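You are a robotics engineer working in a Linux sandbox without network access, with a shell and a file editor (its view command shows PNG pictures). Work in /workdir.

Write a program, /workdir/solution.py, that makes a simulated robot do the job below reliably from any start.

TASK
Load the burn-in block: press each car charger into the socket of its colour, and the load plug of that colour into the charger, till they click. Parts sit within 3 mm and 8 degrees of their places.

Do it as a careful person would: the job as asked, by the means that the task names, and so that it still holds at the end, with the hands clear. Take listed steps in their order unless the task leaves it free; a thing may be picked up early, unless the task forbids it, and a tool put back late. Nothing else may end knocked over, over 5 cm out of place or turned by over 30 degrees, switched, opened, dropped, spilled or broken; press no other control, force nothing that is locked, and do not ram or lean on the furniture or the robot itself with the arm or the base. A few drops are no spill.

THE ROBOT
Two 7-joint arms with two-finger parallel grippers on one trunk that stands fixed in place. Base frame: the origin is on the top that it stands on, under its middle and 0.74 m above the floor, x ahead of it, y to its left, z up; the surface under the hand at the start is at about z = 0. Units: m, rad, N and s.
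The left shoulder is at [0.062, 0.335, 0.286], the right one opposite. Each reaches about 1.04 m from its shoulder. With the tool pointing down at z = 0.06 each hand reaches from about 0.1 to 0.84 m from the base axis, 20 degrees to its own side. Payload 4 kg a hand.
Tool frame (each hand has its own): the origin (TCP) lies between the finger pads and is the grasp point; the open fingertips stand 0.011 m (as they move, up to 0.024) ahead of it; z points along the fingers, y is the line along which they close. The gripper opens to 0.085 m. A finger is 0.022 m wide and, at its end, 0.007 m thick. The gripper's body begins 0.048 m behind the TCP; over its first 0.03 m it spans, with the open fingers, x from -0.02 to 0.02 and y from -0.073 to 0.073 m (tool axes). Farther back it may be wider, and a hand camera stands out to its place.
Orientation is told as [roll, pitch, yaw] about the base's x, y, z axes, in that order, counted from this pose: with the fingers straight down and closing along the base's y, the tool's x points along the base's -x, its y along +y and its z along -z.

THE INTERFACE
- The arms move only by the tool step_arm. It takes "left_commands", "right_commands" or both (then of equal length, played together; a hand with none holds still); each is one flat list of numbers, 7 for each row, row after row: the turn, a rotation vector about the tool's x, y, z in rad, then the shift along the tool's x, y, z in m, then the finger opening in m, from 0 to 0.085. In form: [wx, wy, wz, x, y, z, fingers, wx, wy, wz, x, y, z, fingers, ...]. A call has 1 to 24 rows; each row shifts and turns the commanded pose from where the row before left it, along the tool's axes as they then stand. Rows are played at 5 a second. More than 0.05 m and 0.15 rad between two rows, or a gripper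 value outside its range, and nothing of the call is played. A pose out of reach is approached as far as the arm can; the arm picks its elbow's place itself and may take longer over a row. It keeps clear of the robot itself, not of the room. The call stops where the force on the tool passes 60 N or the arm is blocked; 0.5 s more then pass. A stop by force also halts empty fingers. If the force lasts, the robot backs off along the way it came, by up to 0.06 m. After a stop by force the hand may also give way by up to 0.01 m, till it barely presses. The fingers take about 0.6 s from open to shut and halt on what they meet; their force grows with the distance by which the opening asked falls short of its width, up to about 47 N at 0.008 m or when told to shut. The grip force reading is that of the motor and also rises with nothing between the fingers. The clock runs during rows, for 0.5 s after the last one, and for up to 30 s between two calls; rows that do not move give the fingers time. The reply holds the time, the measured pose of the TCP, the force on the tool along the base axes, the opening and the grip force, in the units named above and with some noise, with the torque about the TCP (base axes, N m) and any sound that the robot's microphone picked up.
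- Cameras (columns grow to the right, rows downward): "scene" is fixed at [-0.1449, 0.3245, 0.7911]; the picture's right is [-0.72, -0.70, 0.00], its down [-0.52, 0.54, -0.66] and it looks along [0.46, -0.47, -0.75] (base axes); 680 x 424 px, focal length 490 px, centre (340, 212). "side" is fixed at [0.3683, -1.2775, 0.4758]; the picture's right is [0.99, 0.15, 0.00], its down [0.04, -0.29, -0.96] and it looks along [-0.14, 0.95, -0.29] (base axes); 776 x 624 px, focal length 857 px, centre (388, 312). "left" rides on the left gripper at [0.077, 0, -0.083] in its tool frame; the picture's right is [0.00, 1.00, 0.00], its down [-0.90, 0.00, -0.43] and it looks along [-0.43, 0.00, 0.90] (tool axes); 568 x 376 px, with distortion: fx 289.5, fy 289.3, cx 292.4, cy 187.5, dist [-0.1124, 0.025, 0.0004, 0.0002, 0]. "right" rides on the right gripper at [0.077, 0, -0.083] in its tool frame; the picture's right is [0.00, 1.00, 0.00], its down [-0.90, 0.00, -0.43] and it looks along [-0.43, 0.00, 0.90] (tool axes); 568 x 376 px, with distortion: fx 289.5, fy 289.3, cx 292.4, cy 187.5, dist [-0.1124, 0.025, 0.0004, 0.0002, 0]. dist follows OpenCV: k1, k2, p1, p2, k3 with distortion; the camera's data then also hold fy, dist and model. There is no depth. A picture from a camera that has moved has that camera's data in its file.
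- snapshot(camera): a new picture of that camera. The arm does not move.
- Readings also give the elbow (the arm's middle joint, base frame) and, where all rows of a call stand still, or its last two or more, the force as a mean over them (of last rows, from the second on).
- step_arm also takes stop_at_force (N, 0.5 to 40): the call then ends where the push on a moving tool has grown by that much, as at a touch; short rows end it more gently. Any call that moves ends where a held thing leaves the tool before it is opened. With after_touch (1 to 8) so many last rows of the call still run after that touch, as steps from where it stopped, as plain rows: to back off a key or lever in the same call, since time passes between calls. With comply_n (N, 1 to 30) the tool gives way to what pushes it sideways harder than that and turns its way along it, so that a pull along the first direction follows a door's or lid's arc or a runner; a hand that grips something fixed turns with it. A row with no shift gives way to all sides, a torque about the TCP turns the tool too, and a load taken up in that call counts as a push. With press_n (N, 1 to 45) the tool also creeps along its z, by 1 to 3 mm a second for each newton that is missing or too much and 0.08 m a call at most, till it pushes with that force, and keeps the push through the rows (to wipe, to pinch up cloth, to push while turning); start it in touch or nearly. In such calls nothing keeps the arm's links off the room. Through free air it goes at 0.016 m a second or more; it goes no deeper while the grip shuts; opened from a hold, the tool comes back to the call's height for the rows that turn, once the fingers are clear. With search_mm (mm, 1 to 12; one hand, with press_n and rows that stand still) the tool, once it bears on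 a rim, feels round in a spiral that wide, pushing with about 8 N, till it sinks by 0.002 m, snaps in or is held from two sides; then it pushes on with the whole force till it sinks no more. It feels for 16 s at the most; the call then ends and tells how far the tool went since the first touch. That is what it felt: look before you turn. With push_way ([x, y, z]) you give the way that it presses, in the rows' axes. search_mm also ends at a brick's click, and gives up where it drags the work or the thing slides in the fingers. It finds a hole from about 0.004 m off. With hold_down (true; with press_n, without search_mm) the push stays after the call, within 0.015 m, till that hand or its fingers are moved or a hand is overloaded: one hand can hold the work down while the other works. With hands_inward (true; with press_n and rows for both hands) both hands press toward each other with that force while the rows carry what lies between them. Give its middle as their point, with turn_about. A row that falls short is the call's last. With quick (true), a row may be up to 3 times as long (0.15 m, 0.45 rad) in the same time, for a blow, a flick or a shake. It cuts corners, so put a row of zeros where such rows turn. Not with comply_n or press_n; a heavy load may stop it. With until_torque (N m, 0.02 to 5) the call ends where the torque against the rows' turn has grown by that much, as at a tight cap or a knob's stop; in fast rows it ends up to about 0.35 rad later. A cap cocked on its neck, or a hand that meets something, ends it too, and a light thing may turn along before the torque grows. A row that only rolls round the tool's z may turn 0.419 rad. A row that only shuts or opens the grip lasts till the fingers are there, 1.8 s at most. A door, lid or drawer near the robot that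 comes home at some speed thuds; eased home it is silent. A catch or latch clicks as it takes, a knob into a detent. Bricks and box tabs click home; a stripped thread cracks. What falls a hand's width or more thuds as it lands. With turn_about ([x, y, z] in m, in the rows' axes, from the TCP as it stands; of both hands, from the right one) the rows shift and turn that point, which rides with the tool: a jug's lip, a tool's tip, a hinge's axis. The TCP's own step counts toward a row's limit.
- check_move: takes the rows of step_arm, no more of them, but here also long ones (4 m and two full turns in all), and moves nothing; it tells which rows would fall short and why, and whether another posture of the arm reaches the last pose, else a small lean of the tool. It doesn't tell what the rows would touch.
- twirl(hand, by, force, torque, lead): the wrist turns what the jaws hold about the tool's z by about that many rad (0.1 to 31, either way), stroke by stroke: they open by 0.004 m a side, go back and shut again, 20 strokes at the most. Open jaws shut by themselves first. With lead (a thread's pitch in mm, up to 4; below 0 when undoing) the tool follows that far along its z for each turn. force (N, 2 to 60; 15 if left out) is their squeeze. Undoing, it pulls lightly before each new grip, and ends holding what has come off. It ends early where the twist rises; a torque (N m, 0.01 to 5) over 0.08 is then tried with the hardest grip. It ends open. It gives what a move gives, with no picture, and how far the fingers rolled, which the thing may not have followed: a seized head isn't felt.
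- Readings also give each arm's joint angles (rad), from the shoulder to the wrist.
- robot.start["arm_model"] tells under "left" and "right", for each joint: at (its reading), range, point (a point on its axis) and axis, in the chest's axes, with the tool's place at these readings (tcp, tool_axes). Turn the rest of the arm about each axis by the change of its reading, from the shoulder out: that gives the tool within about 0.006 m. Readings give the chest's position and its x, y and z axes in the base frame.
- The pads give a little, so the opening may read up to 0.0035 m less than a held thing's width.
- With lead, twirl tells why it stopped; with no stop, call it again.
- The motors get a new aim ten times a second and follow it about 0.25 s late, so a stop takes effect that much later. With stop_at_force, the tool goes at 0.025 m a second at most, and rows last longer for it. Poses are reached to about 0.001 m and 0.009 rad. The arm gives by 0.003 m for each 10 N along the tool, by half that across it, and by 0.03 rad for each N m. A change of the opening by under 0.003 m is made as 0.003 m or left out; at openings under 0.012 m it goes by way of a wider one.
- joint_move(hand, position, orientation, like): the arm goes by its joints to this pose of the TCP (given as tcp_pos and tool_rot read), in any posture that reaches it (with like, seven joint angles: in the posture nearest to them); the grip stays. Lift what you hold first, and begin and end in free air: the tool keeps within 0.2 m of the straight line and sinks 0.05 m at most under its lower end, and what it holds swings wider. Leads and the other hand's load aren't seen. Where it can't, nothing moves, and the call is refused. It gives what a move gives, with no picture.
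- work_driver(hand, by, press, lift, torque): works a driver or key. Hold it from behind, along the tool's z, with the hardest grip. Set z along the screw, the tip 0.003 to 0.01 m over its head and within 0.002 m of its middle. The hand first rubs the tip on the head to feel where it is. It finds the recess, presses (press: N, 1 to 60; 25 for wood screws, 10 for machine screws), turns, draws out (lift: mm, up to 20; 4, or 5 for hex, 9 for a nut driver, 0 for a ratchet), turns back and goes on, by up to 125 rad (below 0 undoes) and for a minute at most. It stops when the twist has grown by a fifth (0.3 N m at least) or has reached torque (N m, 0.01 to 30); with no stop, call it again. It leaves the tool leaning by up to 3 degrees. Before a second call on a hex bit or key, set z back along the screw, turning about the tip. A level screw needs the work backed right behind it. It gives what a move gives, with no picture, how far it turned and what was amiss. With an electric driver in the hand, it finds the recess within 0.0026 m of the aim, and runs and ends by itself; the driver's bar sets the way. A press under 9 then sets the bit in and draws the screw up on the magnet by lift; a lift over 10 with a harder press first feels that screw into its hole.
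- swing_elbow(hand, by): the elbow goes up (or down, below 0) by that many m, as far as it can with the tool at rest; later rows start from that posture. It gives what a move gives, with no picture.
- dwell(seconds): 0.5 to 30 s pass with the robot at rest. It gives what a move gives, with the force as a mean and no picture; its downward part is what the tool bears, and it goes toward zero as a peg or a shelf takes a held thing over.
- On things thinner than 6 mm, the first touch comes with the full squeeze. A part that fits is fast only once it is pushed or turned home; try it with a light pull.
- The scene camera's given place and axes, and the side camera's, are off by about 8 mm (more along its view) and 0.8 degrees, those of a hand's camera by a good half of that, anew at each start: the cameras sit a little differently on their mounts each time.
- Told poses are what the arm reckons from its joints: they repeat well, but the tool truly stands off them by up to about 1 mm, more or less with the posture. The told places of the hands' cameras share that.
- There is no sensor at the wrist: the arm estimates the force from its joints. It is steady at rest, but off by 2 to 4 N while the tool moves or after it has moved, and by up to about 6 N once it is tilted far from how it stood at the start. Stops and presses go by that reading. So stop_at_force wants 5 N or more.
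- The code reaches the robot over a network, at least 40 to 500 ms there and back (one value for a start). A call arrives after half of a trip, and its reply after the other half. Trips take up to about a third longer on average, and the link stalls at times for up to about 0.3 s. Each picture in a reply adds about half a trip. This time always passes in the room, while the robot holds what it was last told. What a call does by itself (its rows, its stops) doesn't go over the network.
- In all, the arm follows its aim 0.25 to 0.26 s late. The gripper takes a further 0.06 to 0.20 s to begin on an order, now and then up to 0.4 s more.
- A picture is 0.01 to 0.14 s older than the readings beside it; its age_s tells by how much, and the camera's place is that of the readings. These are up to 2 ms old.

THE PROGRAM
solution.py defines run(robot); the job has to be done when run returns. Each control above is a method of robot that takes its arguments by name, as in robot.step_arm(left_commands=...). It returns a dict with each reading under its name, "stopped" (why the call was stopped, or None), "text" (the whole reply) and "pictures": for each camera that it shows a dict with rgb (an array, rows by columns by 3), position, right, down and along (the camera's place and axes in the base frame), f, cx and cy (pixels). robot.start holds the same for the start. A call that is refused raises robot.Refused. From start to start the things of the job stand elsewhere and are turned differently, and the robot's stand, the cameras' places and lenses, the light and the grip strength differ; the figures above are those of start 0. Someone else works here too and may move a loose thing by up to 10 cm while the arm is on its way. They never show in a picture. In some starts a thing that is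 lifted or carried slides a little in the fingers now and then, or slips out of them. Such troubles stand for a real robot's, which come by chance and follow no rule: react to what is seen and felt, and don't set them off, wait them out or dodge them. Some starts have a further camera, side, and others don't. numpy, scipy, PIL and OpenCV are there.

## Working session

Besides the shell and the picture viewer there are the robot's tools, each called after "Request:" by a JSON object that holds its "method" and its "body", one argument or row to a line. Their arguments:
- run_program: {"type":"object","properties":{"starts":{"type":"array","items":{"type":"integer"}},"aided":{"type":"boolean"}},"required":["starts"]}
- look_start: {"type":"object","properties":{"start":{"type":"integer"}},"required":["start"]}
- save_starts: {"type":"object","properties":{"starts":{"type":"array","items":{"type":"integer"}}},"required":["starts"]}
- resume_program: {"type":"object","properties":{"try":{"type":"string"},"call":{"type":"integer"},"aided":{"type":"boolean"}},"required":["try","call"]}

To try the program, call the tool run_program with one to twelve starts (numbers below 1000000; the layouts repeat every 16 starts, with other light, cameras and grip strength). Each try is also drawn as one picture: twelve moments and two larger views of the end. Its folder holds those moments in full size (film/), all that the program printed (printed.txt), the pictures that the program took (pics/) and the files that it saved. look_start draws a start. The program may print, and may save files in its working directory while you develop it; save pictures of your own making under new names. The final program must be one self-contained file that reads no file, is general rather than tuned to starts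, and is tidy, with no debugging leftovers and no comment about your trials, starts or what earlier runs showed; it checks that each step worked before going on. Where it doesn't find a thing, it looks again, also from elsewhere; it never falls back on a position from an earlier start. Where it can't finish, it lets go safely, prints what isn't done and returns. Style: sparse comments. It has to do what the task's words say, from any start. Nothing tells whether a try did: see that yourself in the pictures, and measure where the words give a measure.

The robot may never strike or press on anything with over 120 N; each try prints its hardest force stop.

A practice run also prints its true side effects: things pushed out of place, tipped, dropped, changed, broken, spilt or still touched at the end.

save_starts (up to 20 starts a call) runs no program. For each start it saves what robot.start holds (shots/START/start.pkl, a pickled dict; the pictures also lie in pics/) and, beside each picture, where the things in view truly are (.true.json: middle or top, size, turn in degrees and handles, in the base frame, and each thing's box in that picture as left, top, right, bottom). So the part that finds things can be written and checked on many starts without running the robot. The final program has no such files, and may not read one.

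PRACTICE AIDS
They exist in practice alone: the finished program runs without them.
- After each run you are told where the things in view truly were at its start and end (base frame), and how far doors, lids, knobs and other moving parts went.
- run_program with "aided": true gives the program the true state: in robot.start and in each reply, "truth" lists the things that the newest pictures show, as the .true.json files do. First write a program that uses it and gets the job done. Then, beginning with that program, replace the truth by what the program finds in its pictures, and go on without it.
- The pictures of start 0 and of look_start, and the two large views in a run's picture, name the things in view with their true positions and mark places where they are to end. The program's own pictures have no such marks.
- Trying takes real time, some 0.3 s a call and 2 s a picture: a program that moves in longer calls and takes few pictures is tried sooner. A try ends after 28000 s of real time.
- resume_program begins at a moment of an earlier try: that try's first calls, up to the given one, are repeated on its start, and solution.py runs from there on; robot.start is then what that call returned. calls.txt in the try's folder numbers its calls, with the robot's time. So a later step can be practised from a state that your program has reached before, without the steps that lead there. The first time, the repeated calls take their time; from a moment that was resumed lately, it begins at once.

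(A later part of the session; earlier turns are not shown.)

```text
truly, parts that move: export carton back top flap turns from 90 (shut) to 0 (open) degrees: 0 at the start, 0 to 0 on the way, 0 at the end; export carton right top flap turns from 90 (shut) to 0 (open) degrees: -0 at the start, -0 to -0 on the way, -0 at the end; export carton back wall turns from 90 (shut) to 0 (open) degrees: 178 at the start, 178 to 178 on the way, 178 at the end; export carton right wall turns from 90 (shut) to 0 (open) degrees: 2 at the start, 2 to 2 on the way, 2 at the end; export carton left bottom flap turns from 90 (shut) to 0 (open) degrees: 0 at the start, 0 to 0 on the way, 0 at the end; export carton left wall turns from 90 (shut) to 0 (open) degrees: 2 at the start, 2 to 2 on the way, 2 at the end; export carton back bottom flap turns from 90 (shut) to 0 (open) degrees: 0 at the start, 0 to 0 on the way, 0 at the end; export carton right bottom flap turns from 90 (shut) to 0 (open) degrees: -0 at the start, -0 to -0 on the way, -0 at the end
[319] Retrying the blue plug: the grip missed
[421] end t=706

start 37: the program ran to its end; ended at 843 s after 443 calls; force stops 0; side effects: none; picture: runs/029_start37/film.png
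truly, at the start (base frame, m): car charger middle [0.391, -0.176, 0.024], turned 165.0 degrees; load plug middle [0.18, -0.361, 0.011], turned 65.0 degrees; car charger middle [0.159, -0.135, 0.012], turned 154.0 degrees; load plug middle [0.392, -0.273, 0.018], turned 42.0 degrees; car charger middle [0.27, -0.108, 0.024], turned -4.0 degrees; load plug middle [0.323, -0.598, 0.018], turned -22.0 degrees; car charger middle [0.31, -0.062, 0.024], turned 167.0 degrees; load plug middle [0.197, -0.434, 0.017], turned -90.0 degrees; burn-in leaflet middle [0.641, -0.339, 0.133], turned -88.0 degrees; burn-in block middle [0.285, -0.33, 0.038], turned -90.0 degrees; burn-in pallet middle [0.36, -0.33, 0.019], turned -90.0 degrees; orange-sealed box middle [0.422, 0.133, 0.067], turned -90.0 degrees; blue-sealed box middle [0.364, 0.135, 0.067], turned -90.0 degrees; red-sealed box middle [0.306, 0.133, 0.067], turned -90.0 degrees; green-sealed box middle [0.248, 0.135, 0.067], turned -90.0 degrees; ribbed foam stand middle [0.335, 0.135, 0.017], turned -90.0 degrees
truly, at the end (base frame, m): car charger middle [0.285, -0.24, 0.055], turned 91.0 degrees; load plug middle [0.285, -0.24, 0.098], turned -90.0 degrees; car charger middle [0.285, -0.3, 0.055], turned -89.0 degrees; load plug middle [0.285, -0.3, 0.098], turned -90.0 degrees; car charger middle [0.285, -0.36, 0.055], turned -90.0 degrees; load plug middle [0.285, -0.36, 0.098], turned -91.0 degrees; car charger middle [0.285, -0.42, 0.055], turned -90.0 degrees; load plug middle [0.286, -0.42, 0.098], turned -90.0 degrees; export carton left bottom flap middle [0.25, 0.565, 0.008], turned to 0.0 degrees (shut 90.0, open 0.0); red tape gun middle [0.368, 0.767, 0.029], turned 5.0 degrees; export carton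 left wall middle [0.36, 0.565, 0.008], turned to 2.0 degrees (shut 90.0, open 0.0); export carton back bottom flap middle [0.246, 0.385, 0.011], turned to 0.0 degrees (shut 90.0, open 0.0)
truly, parts that move: export carton back top flap turns from 90 (shut) to 0 (open) degrees: 0 at the start, 0 to 0 on the way, 0 at the end; export carton right top flap turns from 90 (shut) to 0 (open) degrees: -0 at the start, -0 to -0 on the way, -0 at the end; export carton back wall turns from 90 (shut) to 0 (open) degrees: 178 at the start, 178 to 178 on the way, 178 at the end; export carton right wall turns from 90 (shut) to 0 (open) degrees: 2 at the start, 2 to 2 on the way, 2 at the end; export carton front top flap turns from 90 (shut) to 0 (open) degrees: 0 at the start, 0 to 0 on the way, 0 at the end; export carton left top flap turns from 90 (shut) to 0 (open) degrees: 0 at the start, 0 to 0 on the way, 0 at the end; export carton left wall turns from 90 (shut) to 0 (open) degrees: 2 at the start, 2 to 2 on the way, 2 at the end; export carton left bottom flap turns from 90 (shut) to 0 (open) degrees: 0 at the start, 0 to 0 on the way, 0 at the end
[441] end t=843

start 1013: the program ran to its end; ended at 880 s after 511 calls; force stops 0; side effects: none; picture: runs/029_start1013/film.png
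truly, at the start (base frame, m): car charger middle [0.391, -0.176, 0.024], turned 165.0 degrees; load plug middle [0.18, -0.361, 0.011], turned 65.0 degrees; car charger middle [0.159, -0.135, 0.012], turned 154.0 degrees; load plug middle [0.392, -0.273, 0.018], turned 42.0 degrees; car charger middle [0.27, -0.108, 0.024], turned -4.0 degrees; load plug middle [0.323, -0.598, 0.018], turned -22.0 degrees; car charger middle [0.31, -0.062, 0.024], turned 167.0 degrees; load plug middle [0.197, -0.434, 0.017], turned -90.0 degrees; orange-sealed box middle [0.422, 0.133, 0.067], turned -90.0 degrees; blue-sealed box middle [0.364, 0.135, 0.067], turned -90.0 degrees; burn-in leaflet middle [0.641, -0.339, 0.133], turned -88.0 degrees; red-sealed box middle [0.306, 0.133, 0.067], turned -90.0 degrees; burn-in block middle [0.285, -0.33, 0.038], turned -90.0 degrees; burn-in pallet middle [0.36, -0.33, 0.019], turned -90.0 degrees; green-sealed box middle [0.248, 0.135, 0.067], turned -90.0 degrees; ribbed foam stand middle [0.335, 0.135, 0.017], turned -90.0 degrees
truly, at the end (base frame, m): car charger middle [0.285, -0.239, 0.055], turned 91.0 degrees; load plug middle [0.285, -0.24, 0.098], turned -90.0 degrees; car charger middle [0.285, -0.3, 0.055], turned -90.0 degrees; load plug middle [0.285, -0.299, 0.098], turned -90.0 degrees; car charger middle [0.285, -0.36, 0.055], turned -90.0 degrees; load plug middle [0.285, -0.359, 0.098], turned -90.0 degrees; car charger middle [0.285, -0.419, 0.055], turned -90.0 degrees; load plug middle [0.285, -0.419, 0.098], turned -90.0 degrees; red tape gun middle [0.368, 0.767, 0.029], turned 5.0 degrees
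truly, parts that move: export carton right wall turns from 90 (shut) to 0 (open) degrees: 2 at the start, 2 to 2 on the way, 2 at the end; export carton back wall turns from 90 (shut) to 0 (open) degrees: 178 at the start, 178 to 178 on the way, 178 at the end; export carton right top flap turns from 90 (shut) to 0 (open) degrees: -0 at the start, -0 to -0 on the way, -0 at the end; export carton back bottom flap turns from 90 (shut) to 0 (open) degrees: 0 at the start, 0 to 0 on the way, 0 at the end; export carton back top flap turns from 90 (shut) to 0 (open) degrees: 0 at the start, 0 to 0 on the way, 0 at the end; export carton left bottom flap turns from 90 (shut) to 0 (open) degrees: 0 at the start, 0 to 0 on the way, 0 at the end; export carton left wall turns from 90 (shut) to 0 (open) degrees: 2 at the start, 2 to 2 on the way, 2 at the end; export carton left top flap turns from 90 (shut) to 0 (open) degrees: 0 at the start, 0 to 0 on the way, 0 at the end
[390] Retrying the blue plug: the grip missed
[510] end t=880
```

```bash
cd /workdir; rm -rf /tmp/src_v5; cp -r src /tmp/src_v5; python dev/sum.py 029 | cut -c1-170 | grep -v "held thing left\|slot 0.[45]"
```

```text
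== 029_start1003
   [278 t510] hover red plug w20.1 err (-0.4,0.8,3.1) tilt 0 yaw -90.0
   ** Retrying the blue plug: the grip missed
   [386 t684] pressed False 11.1:2 8.5:1 6.9:5 6.5:12 6.0:19 5.9:22 side [ 5. -3.]
   ** end t=787
   peaks [30, 24, 29, 28, 30, 19, 24, 13]
== 029_start1013
   [282 t508] study red plug n1 m0.86 flat sure (409.9,-425.7,18.1) true load plug(1.1,-3.3,-0.1) tilt 90
   [342 t608] pressed False 11.0:2 9.2:7 8.7:14 8.4:19 8.2:20 8.0:24 side [-0. -1.]
   [350 t616] pressed False 10.7:0 8.9:4 8.5:12 8.1:18 7.8:20 side [0. 3.]
   [358 t623] pressed False 10.1:1 9.8:7 9.5:14 9.4:20 9.3:23 side [-1.  2.]
   ** Retrying the blue plug: the grip missed
   [486 t844] pressed False 11.6:3 8.0:3 7.4:8 7.3:16 7.1:22 side [ 2. -0.]
   [494 t851] pressed False 11.5:0 7.9:2 7.1:6 6.6:15 6.6:19 5.8:21 side [ 1. -1.]
   ** end t=880
   peaks [22, 23, 23, 22, 16, 26, 19, 27]
== 029_start1022
   [267 t542] check m0.89 moved 3.3
   ** Retrying the red plug: it slipped in the fingers
   ** Retrying the blue plug: it slipped in the fingers
   ** end t=870
   peaks [26, 25, 18, 19, 11, 23, 16, 12]
== 029_start1023
   [51 t136] hover red charger w25.6 err (0.6,0.4,-4.2) tilt 1 yaw -10.0
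   [353 t637] pressed False 11.0:1 9.9:5 9.3:12 6.6:13 5.4:17 5.3:19 5.2:22 side [-0. -0.]
   ** end t=831
   peaks [35, 30, 30, 22, 20, 22, 16, 20]
== 029_start1028
   [262 t436] check m0.70 moved 3.4
   ** Retrying the blue plug: the grip missed
   ** end t=706
   peaks [28, 30, 26, 28, 14, 16, 17, 22]
== 029_start1033
   [368 t687] check m0.76 moved 3.7
   [376 t707] hover yellow plug w20.0 err (-0.1,0.1,4.7) tilt 0 yaw -90.0
   ** end t=742
   peaks [19, 32, 24, 19, 17, 18, 18, 15]
== 029_start37
   [359 t653] pressed False 11.2:2 8.2:3 6.8:9 6.7:16 6.6:21 side [-0.  0.]
   [365 t659] pressed False 10.6:2 8.6:5 8.5:13 8.4:22 side [2. 1.]
   ** end t=843
   peaks [21, 25, 23, 25, 15, 16, 22, 15]
== 029_start40
   [85 t214] hover white charger w25.5 err (-1.5,-0.0,2.9) tilt 2 yaw 9.0
   [106 t254] turned 0.79 3.5deg
   [137 t317] hover blue charger w25.5 err (-0.9,-0.1,1.9) tilt 4 yaw -23.0
   [244 t527] hover red plug w20.0 err (3.5,0.2,-0.4) tilt 7 yaw 90.0
   [250 t538] pressed False 10.7:-0 9.4:3 9.1:10 8.8:20 8.7:20 side [-2. -2.]
   [257 t547] pressed False 11.0:1 8.8:2 8.7:10 8.4:16 8.1:22 side [-6. -3.]
   [264 t556] pressed False 10.9:1 8.2:3 8.0:10 7.8:18 7.6:20 side [-5. -3.]
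   [273 t568] pressed False 10.8:1 8.0:1 7.5:8 6.9:13 5.9:21 4.5:26 2.6:29 side [-14.  -5.]
   ** Retrying the red plug: it is not in its place
   ** Retrying the blue plug: it was not found
   [435 t930] check m0.55 moved 1.1
   [470 t1004] pressed False 11.3:-0 9.9:5 9.8:12 7.3:13 6.2:15 6.1:19 6.0:22 side [7. 0.]
   [478 t1014] pressed False 11.1:-1 9.6:4 9.3:12 9.1:17 9.0:20 8.9:22 side [3. 1.]
   ** end t=1144
   peaks [27, 22, 21, 19, 30, 15, 16, 16]
== 029_start46
   [104 t211] hover white charger w25.6 err (-1.9,0.1,-1.8) tilt 4 yaw -100.0
   [229 t406] hover yellow charger w25.9 err (-8.2,-1.5,-0.8) tilt 14 yaw -8.0
   ** Retrying the yellow charger: it did not enter its socket
   [296 t520] study red plug n1 m0.84 flat sure (296.7,-456.2,18.1) true load plug(4.3,-1.8,-0.1) tilt 90
   ** Retrying the yellow plug: the grip missed
   ** end t=865
   peaks [30, 34, 30, 25, 19, 15, 15, 16]
== 029_start54
   [383 t785] check m0.58 moved 1.5
   ** end t=882
   peaks [23, 22, 39, 26, 16, 16, 16, 18]
== 029_start61
   ** Retrying the white charger: it slipped in the fingers
   [182 t321] hover blue charger w25.8 err (-8.9,0.2,-0.7) tilt 15 yaw 31.0
   ** Retrying the blue charger: it did not enter its socket
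   [214 t376] hover blue charger w25.5 err (-0.4,0.4,0.1) tilt 4 yaw 33.0
   ** Retrying the blue plug: the grip missed
   ** end t=933
   peaks [17, 19, 20, 21, 29, 19, 22, 19]
== 029_start62
   [277 t572] hover red plug w20.0 err (0.2,0.4,3.2) tilt 0 yaw -90.0
   [310 t636] pressed False 11.7:-1 9.3:3 8.8:10 8.2:15 7.9:20 side [0. 3.]
   [319 t647] pressed False 10.4:-2 9.8:4 9.6:11 9.6:19 9.5:22 side [0. 1.]
   [403 t807] pressed False 10.9:-1 9.4:3 9.1:10 7.5:15 7.4:20 7.3:20 7.2:22 side [-1.  3.]
   [411 t817] pressed False 10.1:-0 9.0:3 8.2:10 7.3:17 7.3:18 7.2:23 side [-4.  2.]
   [419 t827] pressed False 11.2:-0 9.6:5 9.3:13 9.1:18 9.1:21 side [-0.  1.]
   ** end t=857
   peaks [17, 14, 20, 19, 20, 27, 14, 22]
```

```bash
cd /workdir && cat final.sh && wc -l src/*.py
```

```text
#!/bin/bash
# builds the final solution.py: src without the dev-only trace() lines
cd /workdir; cat src/*.py | grep -v '^ *trace("' > solution.py; python3 -m py_compile solution.py
  442 src/10_motion.py
  481 src/20_vision.py
  147 src/25_grips.py
  652 src/30_task.py
 1722 total
```

```bash
cd /workdir && cat src/30_task.py
```

```text
# ---------------------------------------------------------------- the work station

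RESTING_Z, HOME_Z = 0.072, {CHARGER: 0.055, PLUG: 0.0975}
PARKED = {"left": ((0.12, 0.72, 0.27), 0.5, 0), "right": ((0.15, -0.7, 0.27), np.pi, 0)}
SWEEP = [((0.38, -0.2, 0.27), np.pi, 0), ((0.4, -0.4, 0.27), np.pi, 0), ((0.38, 0.05, 0.27), np.pi, 0),
         ((0.35, -0.1, 0.27), 0, 0.4), ((0.35, -0.35, 0.27), 0, 0.4), ((0.38, 0.25, 0.27), np.pi, 0)]
SURVEY = [((0.08, -0.22, 0.2), np.pi, -0.1), ((0.02, 0, 0.2), np.pi, -0.2), ((0.06, 0.2, 0.2), np.pi, 0.1),
          ((0.05, 0, 0.16), np.pi / 2, 0.3), ((0.03, -0.2, 0.2), 0, 0.5), ((0.02, 0, 0.2), 0, 0.5),
          ((0, 0.22, 0.2), 0, 0.5)]
FURTHER = [((0.14, 0.15, 0.24), np.pi, 0.3), ((0.14, -0.15, 0.24), np.pi, 0.3), ((-0.02, 0.15, 0.22), np.pi, -0.2),
           ((-0.02, 0.3, 0.24), np.pi, -0.1), ((-0.02, -0.3, 0.22), np.pi, -0.3), ((0.05, 0, 0.16), -np.pi / 2, 0.3)]


def tool_at(position, yaw, pitch):
    return Pose(np.array(position, float), turn(UP, yaw) @ turn((0, 1, 0), pitch) @ TOOL_DOWN)


@dataclass
class Held:
    shape: Shape
    colour: str
    grip: Grip


class Station:
    """What is known of the bench, and how to learn more of it."""

    def __init__(self, robot):
        self.robot = robot
        self.right, self.left = Arm(robot, "right"), Arm(robot, "left")
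        self.arm = self.right
        self.block = self.scenery = self.held = self.lost_at = None
        self.leads, self.grips_tried = [], collections.defaultdict(list)
        self.fixed, self.sockets, self.seated = {}, {}, {}
        self.clicked = set()

    def update(self, without=None):
        """Gives the arms their obstacles: the room, the other arm when parked, and all parts but one."""
        # At a glance, the sockets and their lettering can pass for parts.
        parts = [lead for lead in best_apart(self.leads)
                 if lead.merit > 0.55 and (lead.sure or lead.pose.p[2] < BLOCK_Z)]
        parts += [Sighting(*key, pose, 1.0) for key, pose in self.seated.items()]
        solids = [solid for part in parts if not (without and part.near(without, 0.03))
                  for solid in part.shape.solids(part.pose)]
        for arm, fixed in self.fixed.items():
            arm.obstacles = Obstacles(fixed + solids)

    def snapshot(self):
        return Picture(self.robot.snapshot(camera=self.arm.name)["pictures"][self.arm.name], self.arm)

    def belies(self, picture, lead):
        pixels = picture.pixels(lead.pose(np.outer([-0.006, 0.004, 0.014], UP)))
        return (picture.sees(pixels).all() and self.scenery.in_sight(lead.pose.p[None], picture.pose.p).all()
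                and sample(picture.patches(lead.colour), pixels[None]).min() < 0.5)

    def note(self, picture):
        """Drops the leads that this picture belies and adds those that it shows."""
        def loose(lead):
            return all((np.abs(pose.inv()(lead.pose.p)) > [0.015, 0.015, shape.length / 2]).any()
                       for (shape, _), pose in self.seated.items())

        new = [s for colour in COLOURS for s in sightings(picture, colour, self.scenery) if loose(s)]
        self.leads = best_apart([lead for lead in self.leads if not self.belies(picture, lead)] + new, by_shape=True)
        self.update()
        return new

    def forget(self, part):
        self.leads = [lead for lead in self.leads if not lead.near(part, 0.03)]

    def lookouts(self, places, origin):
        for place in places:
            with contextlib.suppress(Setback):
                self.arm.go(origin @ tool_at(*place))
                yield self.snapshot()

    def prepare(self):
        """Parks the left arm, finds the block, calibrates the camera on it and notes where the parts lie."""
        right, left = self.right, self.left
        stand = stand_solids() + [right.pedestal(), left.pedestal()]
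        for arm in (right, left):
            arm.slide(Pose(np.array([min(arm.pose.p[0], 0.42), arm.pose.p[1], 0.26]), arm.pose.R), step=0.04)
        left.obstacles = Obstacles(unseen_solids() + stand + right.solids(right.q))
        left.go(tool_at(*PARKED["left"]))
        left.parked = left.q
        right.obstacles = Obstacles(unseen_solids() + stand + left.solids(left.parked))
        right.parked = right.posture(tool_at(*PARKED["right"]))[1]

        pictures, rings = [], []
        for picture in self.lookouts(SWEEP, Pose(np.zeros(3))):
            pictures.append(picture)
            rings += [(picture, *ring) for ring in rings_in(picture).items()]
            if socket_row(rings):
                break
        else:
            raise Setback("the burn-in block was not found")
        block, places = socket_row(rings)
        right.obstacles = Obstacles(fixture_solids(block) + room_solids(block) + stand + left.solids(left.parked))
        for picture in self.lookouts(SURVEY, block):
            pictures.append(picture)
            rings += [(picture, *ring) for ring in rings_in(picture).items()]
        self.block = block = calibrate(right, rings, block, places)
        self.sockets = {colour: block @ Pose(np.array([0, y, 0])) @ spun(np.pi / 2) for colour, y in places.items()}
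        self.scenery = Scenery(block, room_solids(block) + stand)
        for arm, other in ((right, left), (left, right)):
            self.fixed[arm] = fixture_solids(block) + room_solids(block) + stand + other.solids(other.parked)
        for picture in pictures:
            self.note(picture)

    def park(self):
        self.arm.travel(self.arm.chain.forward(self.arm.parked)[0], self.arm.parked)

    def work_with(self, arm):
        if arm is not self.arm:
            self.park()
            self.arm = arm

    def view(self, target, earlier=(), distance=0.18, slant=0.5, along=UP):
        """Takes a picture of `target` at about that slant, from a direction like `along` and unlike earlier ones."""
        self.work_with(self.right)
        arm, options = self.arm, []
        for yaw, pitch, roll in itertools.product(np.arange(12) * np.pi / 6, (0.45, 0.15, -0.15, -0.45, 0.75),
                                                  (0, 0.4, -0.4)):
            R = turn(UP, yaw) @ turn((0, 1, 0), pitch) @ turn((1, 0, 0), roll) @ TOOL_DOWN
            camera = arm.camera_pose(Pose(np.zeros(3), R))
            swing = Rotation.from_matrix(R @ arm.pose.R.T).magnitude()
            for side, height in itertools.product((0, 0.4, -0.4), (-0.15, -0.35, 0.05)):
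                ray = camera.R @ unit([side, height, 1])
                cost = 3 * abs(np.arccos(-ray[2]) - slant) + 0.4 * abs(side) + abs(height + 0.15) + 0.4 * swing
                cost += 2 * (1 - abs(ray @ along))
                cost += sum(30 * max(0.0, ray @ unit(target - picture.pose.p) - 0.8) for picture in earlier)
                options += [(cost + 15 * further, Pose(target - ray * (distance + further) - camera.p, R), ray)
                            for further in (0.0, 0.08)]
        good = []
        for cost, pose, ray in sorted(options, key=lambda option: option[0]):
            line = target - np.outer(np.linspace(0.04, distance, 15), ray)
            choice = arm.obstacles.gap(line) > 0.01 and arm.hand_gap(pose, WIDE_OPEN) > 0.02 and arm.posture(pose)
            if choice:
                good.append((cost + 0.4 * choice[0], pose, choice[1]))
            if len(good) == 12:
                break
        if not good:
            raise Setback("there is no place to look from")
        arm.travel(*min(good, key=lambda option: option[0])[1:])
        if arm.opening < WIDE_OPEN:
            arm.fingers(WIDE_OPEN)
        return self.snapshot()

    def neighbours(self, part):
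        return [lead for lead in best_apart(self.leads) if lead.colour != part.colour and lead.merit > 0.5
                and np.linalg.norm(lead.pose.p - part.pose.p) < 0.06]

    def believe(self, part):
        self.forget(part)
        self.leads = [part] + [lead for lead in self.leads
                               if lead.merit > part.merit or np.linalg.norm(lead.pose.p - part.pose.p) > 0.012]

    def study(self, lead):
        """Looks closely at a lead till it is plain what lies there and how; gives that, or None."""
        pictures, part = [], lead
        for slant in (0.5, 0.6, 0.7):
            guess = part if part.merit > 0.35 else lead
            self.believe(guess)
            self.update()
            face = UP if guess.shape.round else guess.pose.R[:, 1]
            pictures.append(self.view(guess.pose.p, pictures, slant=slant, along=face))
            self.forget(guess)
            here = [s for s in self.note(pictures[-1]) if s.near(lead, 0.035)]
            sets = [pictures] if len(pictures) < 3 else [pictures[1:], pictures[::2]]
            part = max((examine(views, s, self.scenery, bool(self.neighbours(s)))
                        for s in here + [guess] for views in sets), key=merit_of)
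            trace("study", self, (part, len(pictures)))
            if (part.sure or len(pictures) == 3) and part.merit > (0.75 if len(pictures) == 1 else 0.6):
                for other in self.neighbours(part) if len(pictures) > 1 else ():
                    other = examine(pictures[-2:], other, self.scenery, True)
                    if other.merit > 0.6:
                        self.believe(other)
                self.believe(part)
                return part
            if part.merit < 0.35 and len(pictures) > 1 and not here:
                break
        self.forget(lead)
        return None

    def search(self):
        """Looks further and further afield, giving each time the least merit that makes a lead worth a look."""
        if self.lost_at is not None:
            spot, self.lost_at = np.append(self.lost_at[:2], 0.03), None
            with contextlib.suppress(Setback):
                self.note(self.view(spot, distance=0.27, slant=0.35))
        yield 0.6
        self.work_with(self.right)
        for picture in self.lookouts(SURVEY + FURTHER, self.block):
            self.note(picture)
            yield 0.6
        yield 0.35

    def find(self, shape, colour):
        ruled_out = []
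        for least in self.search():
            for _ in range(4):
                leads = [lead for lead in self.leads if lead.colour == colour and not any(map(lead.near, ruled_out))]
                leads = [lead for lead in leads if lead.shape is shape and lead.merit > least
                         and not any(lead.near(other) and other.merit > lead.merit + 0.25 for other in leads)]
                if not leads:
                    break
                ruled_out.append(max(leads, key=merit_of))
                with contextlib.suppress(Setback):
                    part = self.study(ruled_out[-1])
                    if part and part.shape is shape:
                        return part
        raise Setback("it was not found")

    def home(self, shape, colour):
        return self.sockets[colour].shifted(HOME_Z[shape] * UP)

    def look_at_charger(self, colour):
        """Notes how the charger stands in this socket, with x along its slot; gives that, or None."""
        foot, pictures = self.sockets[colour].p, []
        self.seated.setdefault((CHARGER, colour), self.home(CHARGER, colour).shifted(0.025 * UP))
        self.update()
        for _ in range(2):
            pictures.append(self.view(foot + 0.095 * UP, pictures, distance=0.15))
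            slot, score = find_slot(pictures[-1], foot, (0.085, 0.097, 0.109))
            trace("slot", self, (slot, score, foot))
            if score > 0.76 and np.linalg.norm((slot.p - foot)[:2]) < 0.0035:
                self.seated[CHARGER, colour] = Pose(foot + (slot.p[2] - foot[2] - 0.03) * UP, slot.R)
                break
        else:
            del self.seated[CHARGER, colour]
        self.update()
        return self.seated.get((CHARGER, colour))

    def look_at_plug(self, colour):
        """Notes how the plug stands in this charger; gives that, or None."""
        key, home, pictures, covered = (PLUG, colour), self.home(PLUG, colour), [], True
        self.seated[key] = home.shifted(0.005 * UP)
        self.update()
        for _ in range(2):
            pictures.append(self.view(home.p + 0.015 * UP, pictures, distance=0.16, slant=0.8))
            pose, merit = max((fit_pose(pictures, PLUG, colour, home.shifted(z * UP), STANDING, self.scenery)
                               for z in (0.0, 0.006)), key=lambda fit: fit[1])
            _, bare = match_slot(pictures[-1], self.home(CHARGER, colour)((0, 0, 0.03)))
            trace("plug", self, (pose, merit, home, bare))
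            covered &= bare < 0.8
            if merit > max(0.35, bare - 0.28) and -0.005 < pose.p[2] - home.p[2] < 0.011:
                self.seated[key] = pose
                break
        else:
            # Glare can wash out a plug's outline, but the slot under it still doesn't show.
            if covered and key in self.clicked:
                self.seated[key] = home
            else:
                del self.seated[key]
        self.update()
        return self.seated.get(key)


class Planner(Station):
    """Chooses grips and places."""

    def ways_in(self, shape, colour, grip):
        """Poses of the part in its socket that this grip allows, each with the cost and joints of its approach."""
        arm, socket = self.right, self.sockets[colour]
        if shape is PLUG:
            slot = self.seated.get((CHARGER, colour), socket)
            skew = wrap(angle_about(UP, socket.R[:, 0], slot.R[:, 0]), np.pi)
            skew -= np.clip(skew / 2, -0.02, 0.02)
            home, yaws = self.home(PLUG, colour), (skew, skew + np.pi)
        else:
            home, yaws = socket.shifted(RESTING_Z * UP), np.arange(12) * np.pi / 6
        for yaw in yaws:
            tool = home @ spun(yaw) @ grip.tool
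            if arm.hand_gap(tool, grip.width + 0.012, loaded=False) > 0.003 and arm.body_gap(tool) > 0.015:
                choice = arm.posture(tool.shifted(HOVER * UP), tool, tool.shifted(-0.015 * UP))
                if choice:
                    yield choice[0] + 3 * abs(tool.R[:, 2] @ self.block.R[:, 1]), tool, choice[1]

    def plan_pick(self, arm, part, ceiling=np.inf, direct_only=False, leans=LEANS):
        """The best reach for a part that costs less than `ceiling`, with its grip; or None."""
        best = None
        for cost, hold, R, direct in sorted(stances(part, leans), key=lambda stance: stance[0]):
            if cost + 0.4 > ceiling:
                break
            if arm is not self.right if direct else direct_only:
                continue
            span = hold.width if hold.shunned is None else np.ptp(part.shape.points[:, 0])
            found = roomiest(arm, R, *seats(part, hold, R, direct), hold.width, span, part.pose(part.shape.points))
            for reach in postures(arm, found) if found and cost + found.cost < ceiling else ():
                reach.cost += cost + sum(1.5 for tool in self.grips_tried[part.shape, part.colour]
                                         if np.trace(tool.R.T @ reach.tool.R) > 2.8
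< truncated lines 293-335 >
...ol, drops = pose @ grip.tool, np.arange(0.0005, 0.009, 0.002)
            found = roomiest(arm, tool.R, tool.p + np.outer(drops, UP), 200 * drops, grip.width, grip.width, points)
            for reach in postures(arm, found, sides=(1,)) if found else ():
                laid = Sighting(shape, self.held.colour, pose, 1.0, flat=True, sure=True)
                if self.plan_pick(self.right, laid, ceiling=1.7 + 0.04 * len(unfit), direct_only=True):
                    return reach, laid
                unfit.add(place)
                fallback = fallback or (reach, laid)
            if len(unfit) > 40:
                break
        if not fallback:
            raise Setback("there is no free place to lay it")
        return fallback

    def plan_from_above(self, standing, home, depth, width, spins):
        """Tool poses that meet the back of a standing part, turn it by one of `spins` and press it home."""
        arm, options = self.right, []
        for yaw, lean, spin in itertools.product(np.arange(12) * np.pi / 6, (0, 0.25, -0.25, 0.5, -0.5), spins):
            R = tool_at((0, 0, 0), yaw, lean).R
            tip, edge = fingertip(width) * R[:, 2], -0.011 * np.sign(R[2, 0].round(3)) * R[:, 0]
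            contact = tip + (0.7 * edge * UP if width else edge)
            options.append((2 * abs(lean) + abs(spin), Pose(-depth * UP - contact, R), spin))
        best = None
        for cost, tool, spin in sorted(options, key=lambda option: option[0]):
            if best and cost > best[0]:
                break
            turning = [Pose(standing, home.R) @ spun(-spin * share) @ tool for share in (1, 0.66, 0.33, 0)]
            pressed = home @ tool
            if min(arm.hand_gap(pose, width + 0.014) for pose in turning + [pressed]) > 0.003:
                choice = arm.posture(turning[0].shifted(0.04 * UP), *turning, pressed.shifted(-0.012 * UP))
                if choice and (not best or cost + 0.3 * choice[0] < best[0]):
                    best = cost + 0.3 * choice[0], turning, pressed, choice[1]
        if not best:
            raise Setback("its socket can't be reached from above")
        return best[1:]


class Loader(Planner):
    """Makes the moves."""

    def descend(self, tool, way=UP, force=10):
        """Comes in a straight line to `tool`, gently over the last stretch; tells whether it got there."""
        arm = self.arm
        if arm.slide(tool.shifted(0.025 * way), step=0.015, stop_at_force=15):
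            arm.slide(tool, step=0.005, stop_at_force=force)
        return (arm.pose.p - tool.p) @ way < 0.0025

    def withdraw(self, way=UP):
        self.arm.slide(self.arm.aim.shifted(HOVER * way), step=0.015)

    def shut_on(self, tool, width, way=UP):
        arm = self.arm
        if self.descend(tool, way):
            arm.settle(tool)
            arm.fingers(0.0)
            if abs(arm.width - width) < 0.0035:
                return
            arm.fingers(max(arm.width, width) + 0.01)
        self.withdraw(way)
        raise Setback("the grip missed")

    def let_go(self, way=UP, spare=0.012):
        """Eases off, opens the fingers a little and takes the hand away."""
        arm = self.arm
        arm.slide(arm.pose, rows=2)
        arm.fingers(arm.width + spare)
        self.held, arm.load = None, np.empty((0, 3))
        self.withdraw(way)
        self.update()

    def pick(self, part, laid):
        self.update(without=part)
        arm, reach, grip = self.choose_pick(part, laid)
        trace("plan", self, (part, arm, reach, grip))
        self.update()
        self.work_with(arm)
        arm.travel(reach.hover, reach.joints)
        arm.fingers(reach.opening)
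        self.grips_tried[part.shape, part.colour].append(reach.tool)

        picture = self.snapshot()
        pose, merit = fit_pose([picture], part.shape, part.colour, part.pose, FLAT, self.scenery)
        moved = np.abs(pose(part.shape.points) - part.pose(part.shape.points)).max()
        trace("check", self, (merit, moved))
        leeway = 0.006 if arm is self.right else 0.012
        gone = moved > leeway if merit > 0.55 else self.belies(picture, part)
        if gone:
            self.forget(part)
            self.lost_at = part.pose.p
            if arm is self.right:
                self.note(picture)
            raise Setback("it is no longer where it was")
        if arm is self.left or merit < 0.55:
            pose = part.pose
        self.shut_on(pose @ grip.tool, grip.width, reach.way)

        # The pads have squared the part up and centred it between them.
        inside, planned = arm.pose.inv() @ pose, grip.tool.inv()
        in_hand = Pose(inside.p * [1, 0, 1] + planned.p * [0, 1, 0], planned.R)
        self.held = Held(part.shape, part.colour, Grip(in_hand.inv(), arm.width, grip.direct))
        arm.load = in_hand(part.shape.points)
        self.forget(part)
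        self.update()
        trace("gripped", self, None)
        self.withdraw(reach.way)
        self.check_hold()

    def check_hold(self):
        if abs(self.arm.width - self.held.grip.width) > 0.003:
            raise Setback("it slipped in the fingers")

    def lay_down(self):
        reach, laid = self.plan_lay()
        self.arm.travel(reach.hover, reach.joints)
        self.descend(reach.tool, reach.way, force=7)
        self.leads.append(laid)
        self.let_go(reach.way, reach.opening - self.held.grip.width)

    def check_pivot(self):
        """Sees whether the held charger has swung far nose down between the pads."""
        arm, held = self.arm, self.held
        picture, pads = self.snapshot(), arm.pose @ Pose(np.array([0, 0, fingertip(arm.width) - 0.008]))
        pose = arm.pose @ held.grip.tool.inv()
        axis = unit(np.cross(arm.pose.R[:, 2], pose.R[:, 2]))

        def fit(angle):
            R = turn(axis, angle)
            start = Pose(pads.p + R @ (pose.p - pads.p), R @ pose.R)
            freedom = np.append(np.full(3, 0.002), 0.003 + 0.1 * np.abs(axis))
            return fit_pose([picture], CHARGER, held.colour, start, freedom, self.scenery, (0.005, 0.003, 0.002))

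        (_, at_rest), (found, merit) = fit(0.0), max(map(fit, np.arange(0, 1.1, 0.25)), key=lambda fit: fit[1])
        angle = angle_about(axis, pose.R[:, 2], found.R[:, 2])
        trace("pivot", self, (at_rest, merit, angle))
        if angle > 0.45 and merit > max(0.45, at_rest + 0.2):
            held.grip.tool = found.inv() @ arm.pose
            arm.load = held.grip.tool.inv()(CHARGER.points)
            raise Setback("it swung round in the fingers")

    def fetch(self, shape, colour):
        """Brings the part over its socket, laying it down for a better grip if need be; gives the tool's goal."""
        for turns in range(3):
            self.pick(self.find(shape, colour), laid=turns > 0)
            if self.held.grip.direct:
                break
            self.lay_down()
        else:
            raise Setback("no grip on it suits")
        way = min(self.ways_in(shape, colour, self.held.grip), key=lambda way: way[0], default=None)
        if not way:
            raise Setback("its socket can't be reached")
        _, tool, joints = way
        self.arm.travel(tool.shifted(HOVER * UP), joints)
        self.check_hold()
        trace("hover", self, None)
        if shape is CHARGER:
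            self.check_pivot()
        return tool

    def press(self, key, home_z, light=False):
        """Pushes straight down, giving way sideways, till the part clicks. A light push grows once it has entered."""
        arm, idle = self.arm, self.arm.force * [1, 1, 0]
        arm.sounds.clear()
        while not arm.sounds and arm.pose.p[2] > home_z - 0.007 and arm.aim.p[2] > home_z - 0.03:
            spare = (23 if light and arm.pose.p[2] > home_z + 0.005 else 55) - arm.force[2]
            sideways = (arm.force - idle) * [1, 1, 0]
            step = 0.0001 * (sideways - sideways.clip(-3, 3)) - min(0.003, 0.00025 * spare) * UP
            if spare < 3 or np.linalg.norm(sideways) > 12 or not arm.slide(arm.aim.shifted(step), rows=2):
                break
            trace("press", self, home_z)
        if any("snap" in sound or "click" in sound for sound in arm.sounds):
            self.clicked.add(key)
        trace("pressed", self, key in self.clicked)

    def push_home(self, shape, colour):
        """Presses a part that stands in its place with the tips of the shut fingers."""
        arm, standing, back = self.arm, self.seated[shape, colour], shape.length / 2 * UP
        self.update(without=Sighting(shape, colour, standing, 1.0))
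        turning, pressed, joints = self.plan_from_above(standing.p + back, self.home(shape, colour).shifted(back),
                                                        0.0, 0.0, [0.0])
        self.update()
        arm.travel(turning[0].shifted(0.04 * UP), joints)
        arm.fingers(0.0)
        self.descend(turning[0].shifted(0.003 * UP))
        self.press((shape, colour), pressed.p[2])
        arm.slide(arm.pose.shifted(HOVER * UP), step=0.015)

    def drop_in_charger(self, colour):
        tool = self.fetch(CHARGER, colour)
        arm = self.arm
        arm.slide(tool.shifted(0.036 * UP), step=0.015, stop_at_force=12)
        arm.settle(tool.shifted(0.036 * UP))
        arm.slide(arm.aim.shifted(-0.038 * UP), step=0.005, stop_at_force=12)
        trace("dropped", self, tool)
        self.check_hold()
        if arm.pose.p[2] > tool.p[2] + 0.008:
            raise Setback("it did not enter its socket")
        self.let_go()

    def turn_and_press_charger(self, colour):
        """Takes the resting charger from above, turns its slot along the row and presses it home."""
        arm, seen, home = self.arm, self.seated[CHARGER, colour], self.home(CHARGER, colour)
        back, twist = 0.03 * UP, wrap(angle_about(UP, seen.R[:, 0], home.R[:, 0]), np.pi)
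        self.update(without=Sighting(CHARGER, colour, seen, 1.0))
        turning, pressed, joints = self.plan_from_above(seen.p + back, home.shifted(back), 0.014, 0.026,
                                                        [twist, twist - np.copysign(np.pi, twist)])
        self.update()
        arm.travel(turning[0].shifted(0.04 * UP), joints)
        arm.fingers(0.04)
        self.shut_on(turning[0], 0.026)
        for tool in turning[1:]:
            arm.slide(tool)
        slot, score = match_slot(self.snapshot(), seen.p + back)
        twist = wrap(angle_about(UP, slot.R[:, 0], home.R[:, 0]), np.pi)
        trace("turned", self, (score, twist))
        if score > 0.7 and abs(twist) > 0.1:
            self.let_go()
            raise Setback("it did not turn with the fingers")
        self.press((CHARGER, colour), pressed.p[2])
        self.let_go()

    def push_in_plug(self, colour):
        """Feels for the slot with light pushes, to either side if need be, and presses home where it sinks most."""
        tool = self.fetch(PLUG, colour)
        arm, across, heights = self.arm, self.sockets[colour].R[:, 1], {}

        def push(miss, light):
            above = tool.shifted(0.014 * UP + miss * across)
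            arm.slide(above, step=0.015, stop_at_force=15)
            arm.settle(above)
            trace("above", self, above)
            self.press((PLUG, colour), tool.p[2], light)
            self.check_hold()
            heights[miss] = arm.pose.p[2] - tool.p[2]
            if (PLUG, colour) in self.clicked or heights[miss] < 0.003:
                self.let_go()
                return True
            arm.slide(arm.pose.shifted((above.p[2] - arm.pose.p[2]) * UP))
            return False

        for miss in (0.0, -0.0022, 0.0022, -0.0044, 0.0044):
            if push(miss, light=True):
                return
            if max(heights.values()) > min(heights.values()) + 0.0009:
                break
        if not push(min(heights, key=lambda miss: heights[miss] + 0.15 * abs(miss)), light=False):
            raise Setback("it did not enter the slot")

    def is_home(self, shape, colour):
        return self.seated[shape, colour].p[2] < self.home(shape, colour).p[2] + (0.007 if shape is CHARGER else 0.003)

    def load(self, shape, colour, again):
        """Puts one part in its place and sees that it is home."""
        look, put_in = ((self.look_at_charger, self.drop_in_charger) if shape is CHARGER
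                        else (self.look_at_plug, self.push_in_plug))
        key = shape, colour
        if not (again and look(colour)):
            self.clicked.discard(key)
            put_in(colour)
            if not look(colour):
                raise Setback("it is not in its place")
        if shape is CHARGER and key not in self.clicked:
            self.turn_and_press_charger(colour)
            if not look(colour):
                raise Setback("it is not in its place")
        if not (key in self.clicked and self.is_home(*key)):
            self.push_home(*key)
            if not (look(colour) and self.is_home(*key)):
                raise Setback("it did not click home")
        self.seated[key] = Pose(self.home(*key).p, self.seated[key].R)
        self.lost_at = None

    def recover(self):
        """Leaves the hand empty and in free air."""
        arm = self.arm
        for _ in range(3):
            with contextlib.suppress(Setback):
                arm.slide(arm.pose, rows=2)
                if self.held and arm.width < 0.006:
                    self.held, arm.load, self.lost_at = None, np.empty((0, 3)), arm.pose.p
                self.update()
                if arm.hand_gap(arm.pose) < 0.015:
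                    self.withdraw()
                if self.held:
                    self.lay_down()
                return
        self.lost_at = arm.pose.p
        self.descend(arm.pose.shifted(-arm.pose.p[2] * UP), force=7)
        self.let_go()

    def load_all(self, steps):
        """Works through the steps, striking off those that are done; what fails is tried again later."""
        tried = set()
        for shape, colour in itertools.product((CHARGER, CHARGER, PLUG, PLUG, CHARGER, PLUG), COLOURS):
            for _ in range(3):
                if (shape, colour) not in steps or (shape is PLUG and (CHARGER, colour) in steps):
                    break
                try:
                    self.load(shape, colour, (shape, colour) in tried)
                    steps.remove((shape, colour))
                except Exception as setback:
                    print(f"Retrying the {colour} {shape.name}: {setback}")
                    self.recover()
                tried.add((shape, colour))


def run(robot):
    loader = Loader(robot)
    steps = list(itertools.product((CHARGER, PLUG), COLOURS))
    try:
        loader.prepare()
        trace("prepared", loader, None)
        loader.load_all(steps)
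        loader.park()
    except Exception as setback:
        print(f"Stopped: {setback}")
    for shape, colour in steps:
        print(f"Not done: the {colour} {shape.name}.")
```

```bash
cd /workdir && grep -n "Retry" runs/029_start40/printed.txt; grep -n "Retry\|not found" runs/029_start40/trace.txt; awk 'NR>=1' runs/029_start40/trace.txt | grep -n "blue" | tail -40 | cut -c1-220
```

```text
1:[281] Retrying the red plug: it is not in its place
2:[396] Retrying the blue plug: it was not found
57:** Retrying the red plug: it is not in its place
80:** Retrying the blue plug: it was not found
22:[122 t280] study blue charger n1 m0.96 flat ? (208.0,15.1,24.3) true car charger(-1.0,-1.1,-0.3) tilt 85
23:[124 t284] study blue charger n2 m0.88 flat sure (207.8,15.0,24.3) true car charger(-0.8,-1.0,-0.3) tilt 85
26:[137 t317] hover blue charger w25.5 err (-0.9,-0.1,1.9) tilt 4 yaw -23.0
80:** Retrying the blue plug: it was not found
83:[411 t871] study blue plug n1 m0.94 free15 ? (309.3,-275.8,14.2) true load plug(1.7,-3.2,3.8) tilt 90
84:[413 t874] study blue plug n2 m0.90 free-1 sure (311.5,-277.0,19.0) true load plug(-0.5,-2.0,-1.0) tilt 90
87:[430 t915] study blue plug n1 m0.43 flat ? (446.0,-283.6,22.1) true load plug(-1.0,2.6,-4.1) tilt 90
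88:[432 t919] study blue plug n2 m0.61 flat sure (445.1,-280.4,18.1) true load plug(-0.1,-0.6,-0.1) tilt 90
91:[449 t957] study blue plug n1 m0.53 flat sure (443.3,-228.4,18.1) true load plug(1.7,-0.6,-0.1) tilt 90
92:[451 t962] study blue plug n2 m0.69 flat sure (444.4,-228.7,18.1) true load plug(0.6,-0.3,-0.1) tilt 90
95:[462 t990] hover blue plug w20.0 err (-1.9,-0.0,-2.2) tilt 0 yaw -90.0
96:[463 t994] above blue plug w20.0 err (-2.2,-0.4,-2.6) tilt 0 yaw -90.0
98:[472 t1006] above blue plug w20.0 err (-1.4,-0.0,-2.1) tilt 0 yaw -90.0
100:[480 t1016] above blue plug w20.0 err (-1.3,-0.5,-2.0) tilt 0 yaw -90.0
```

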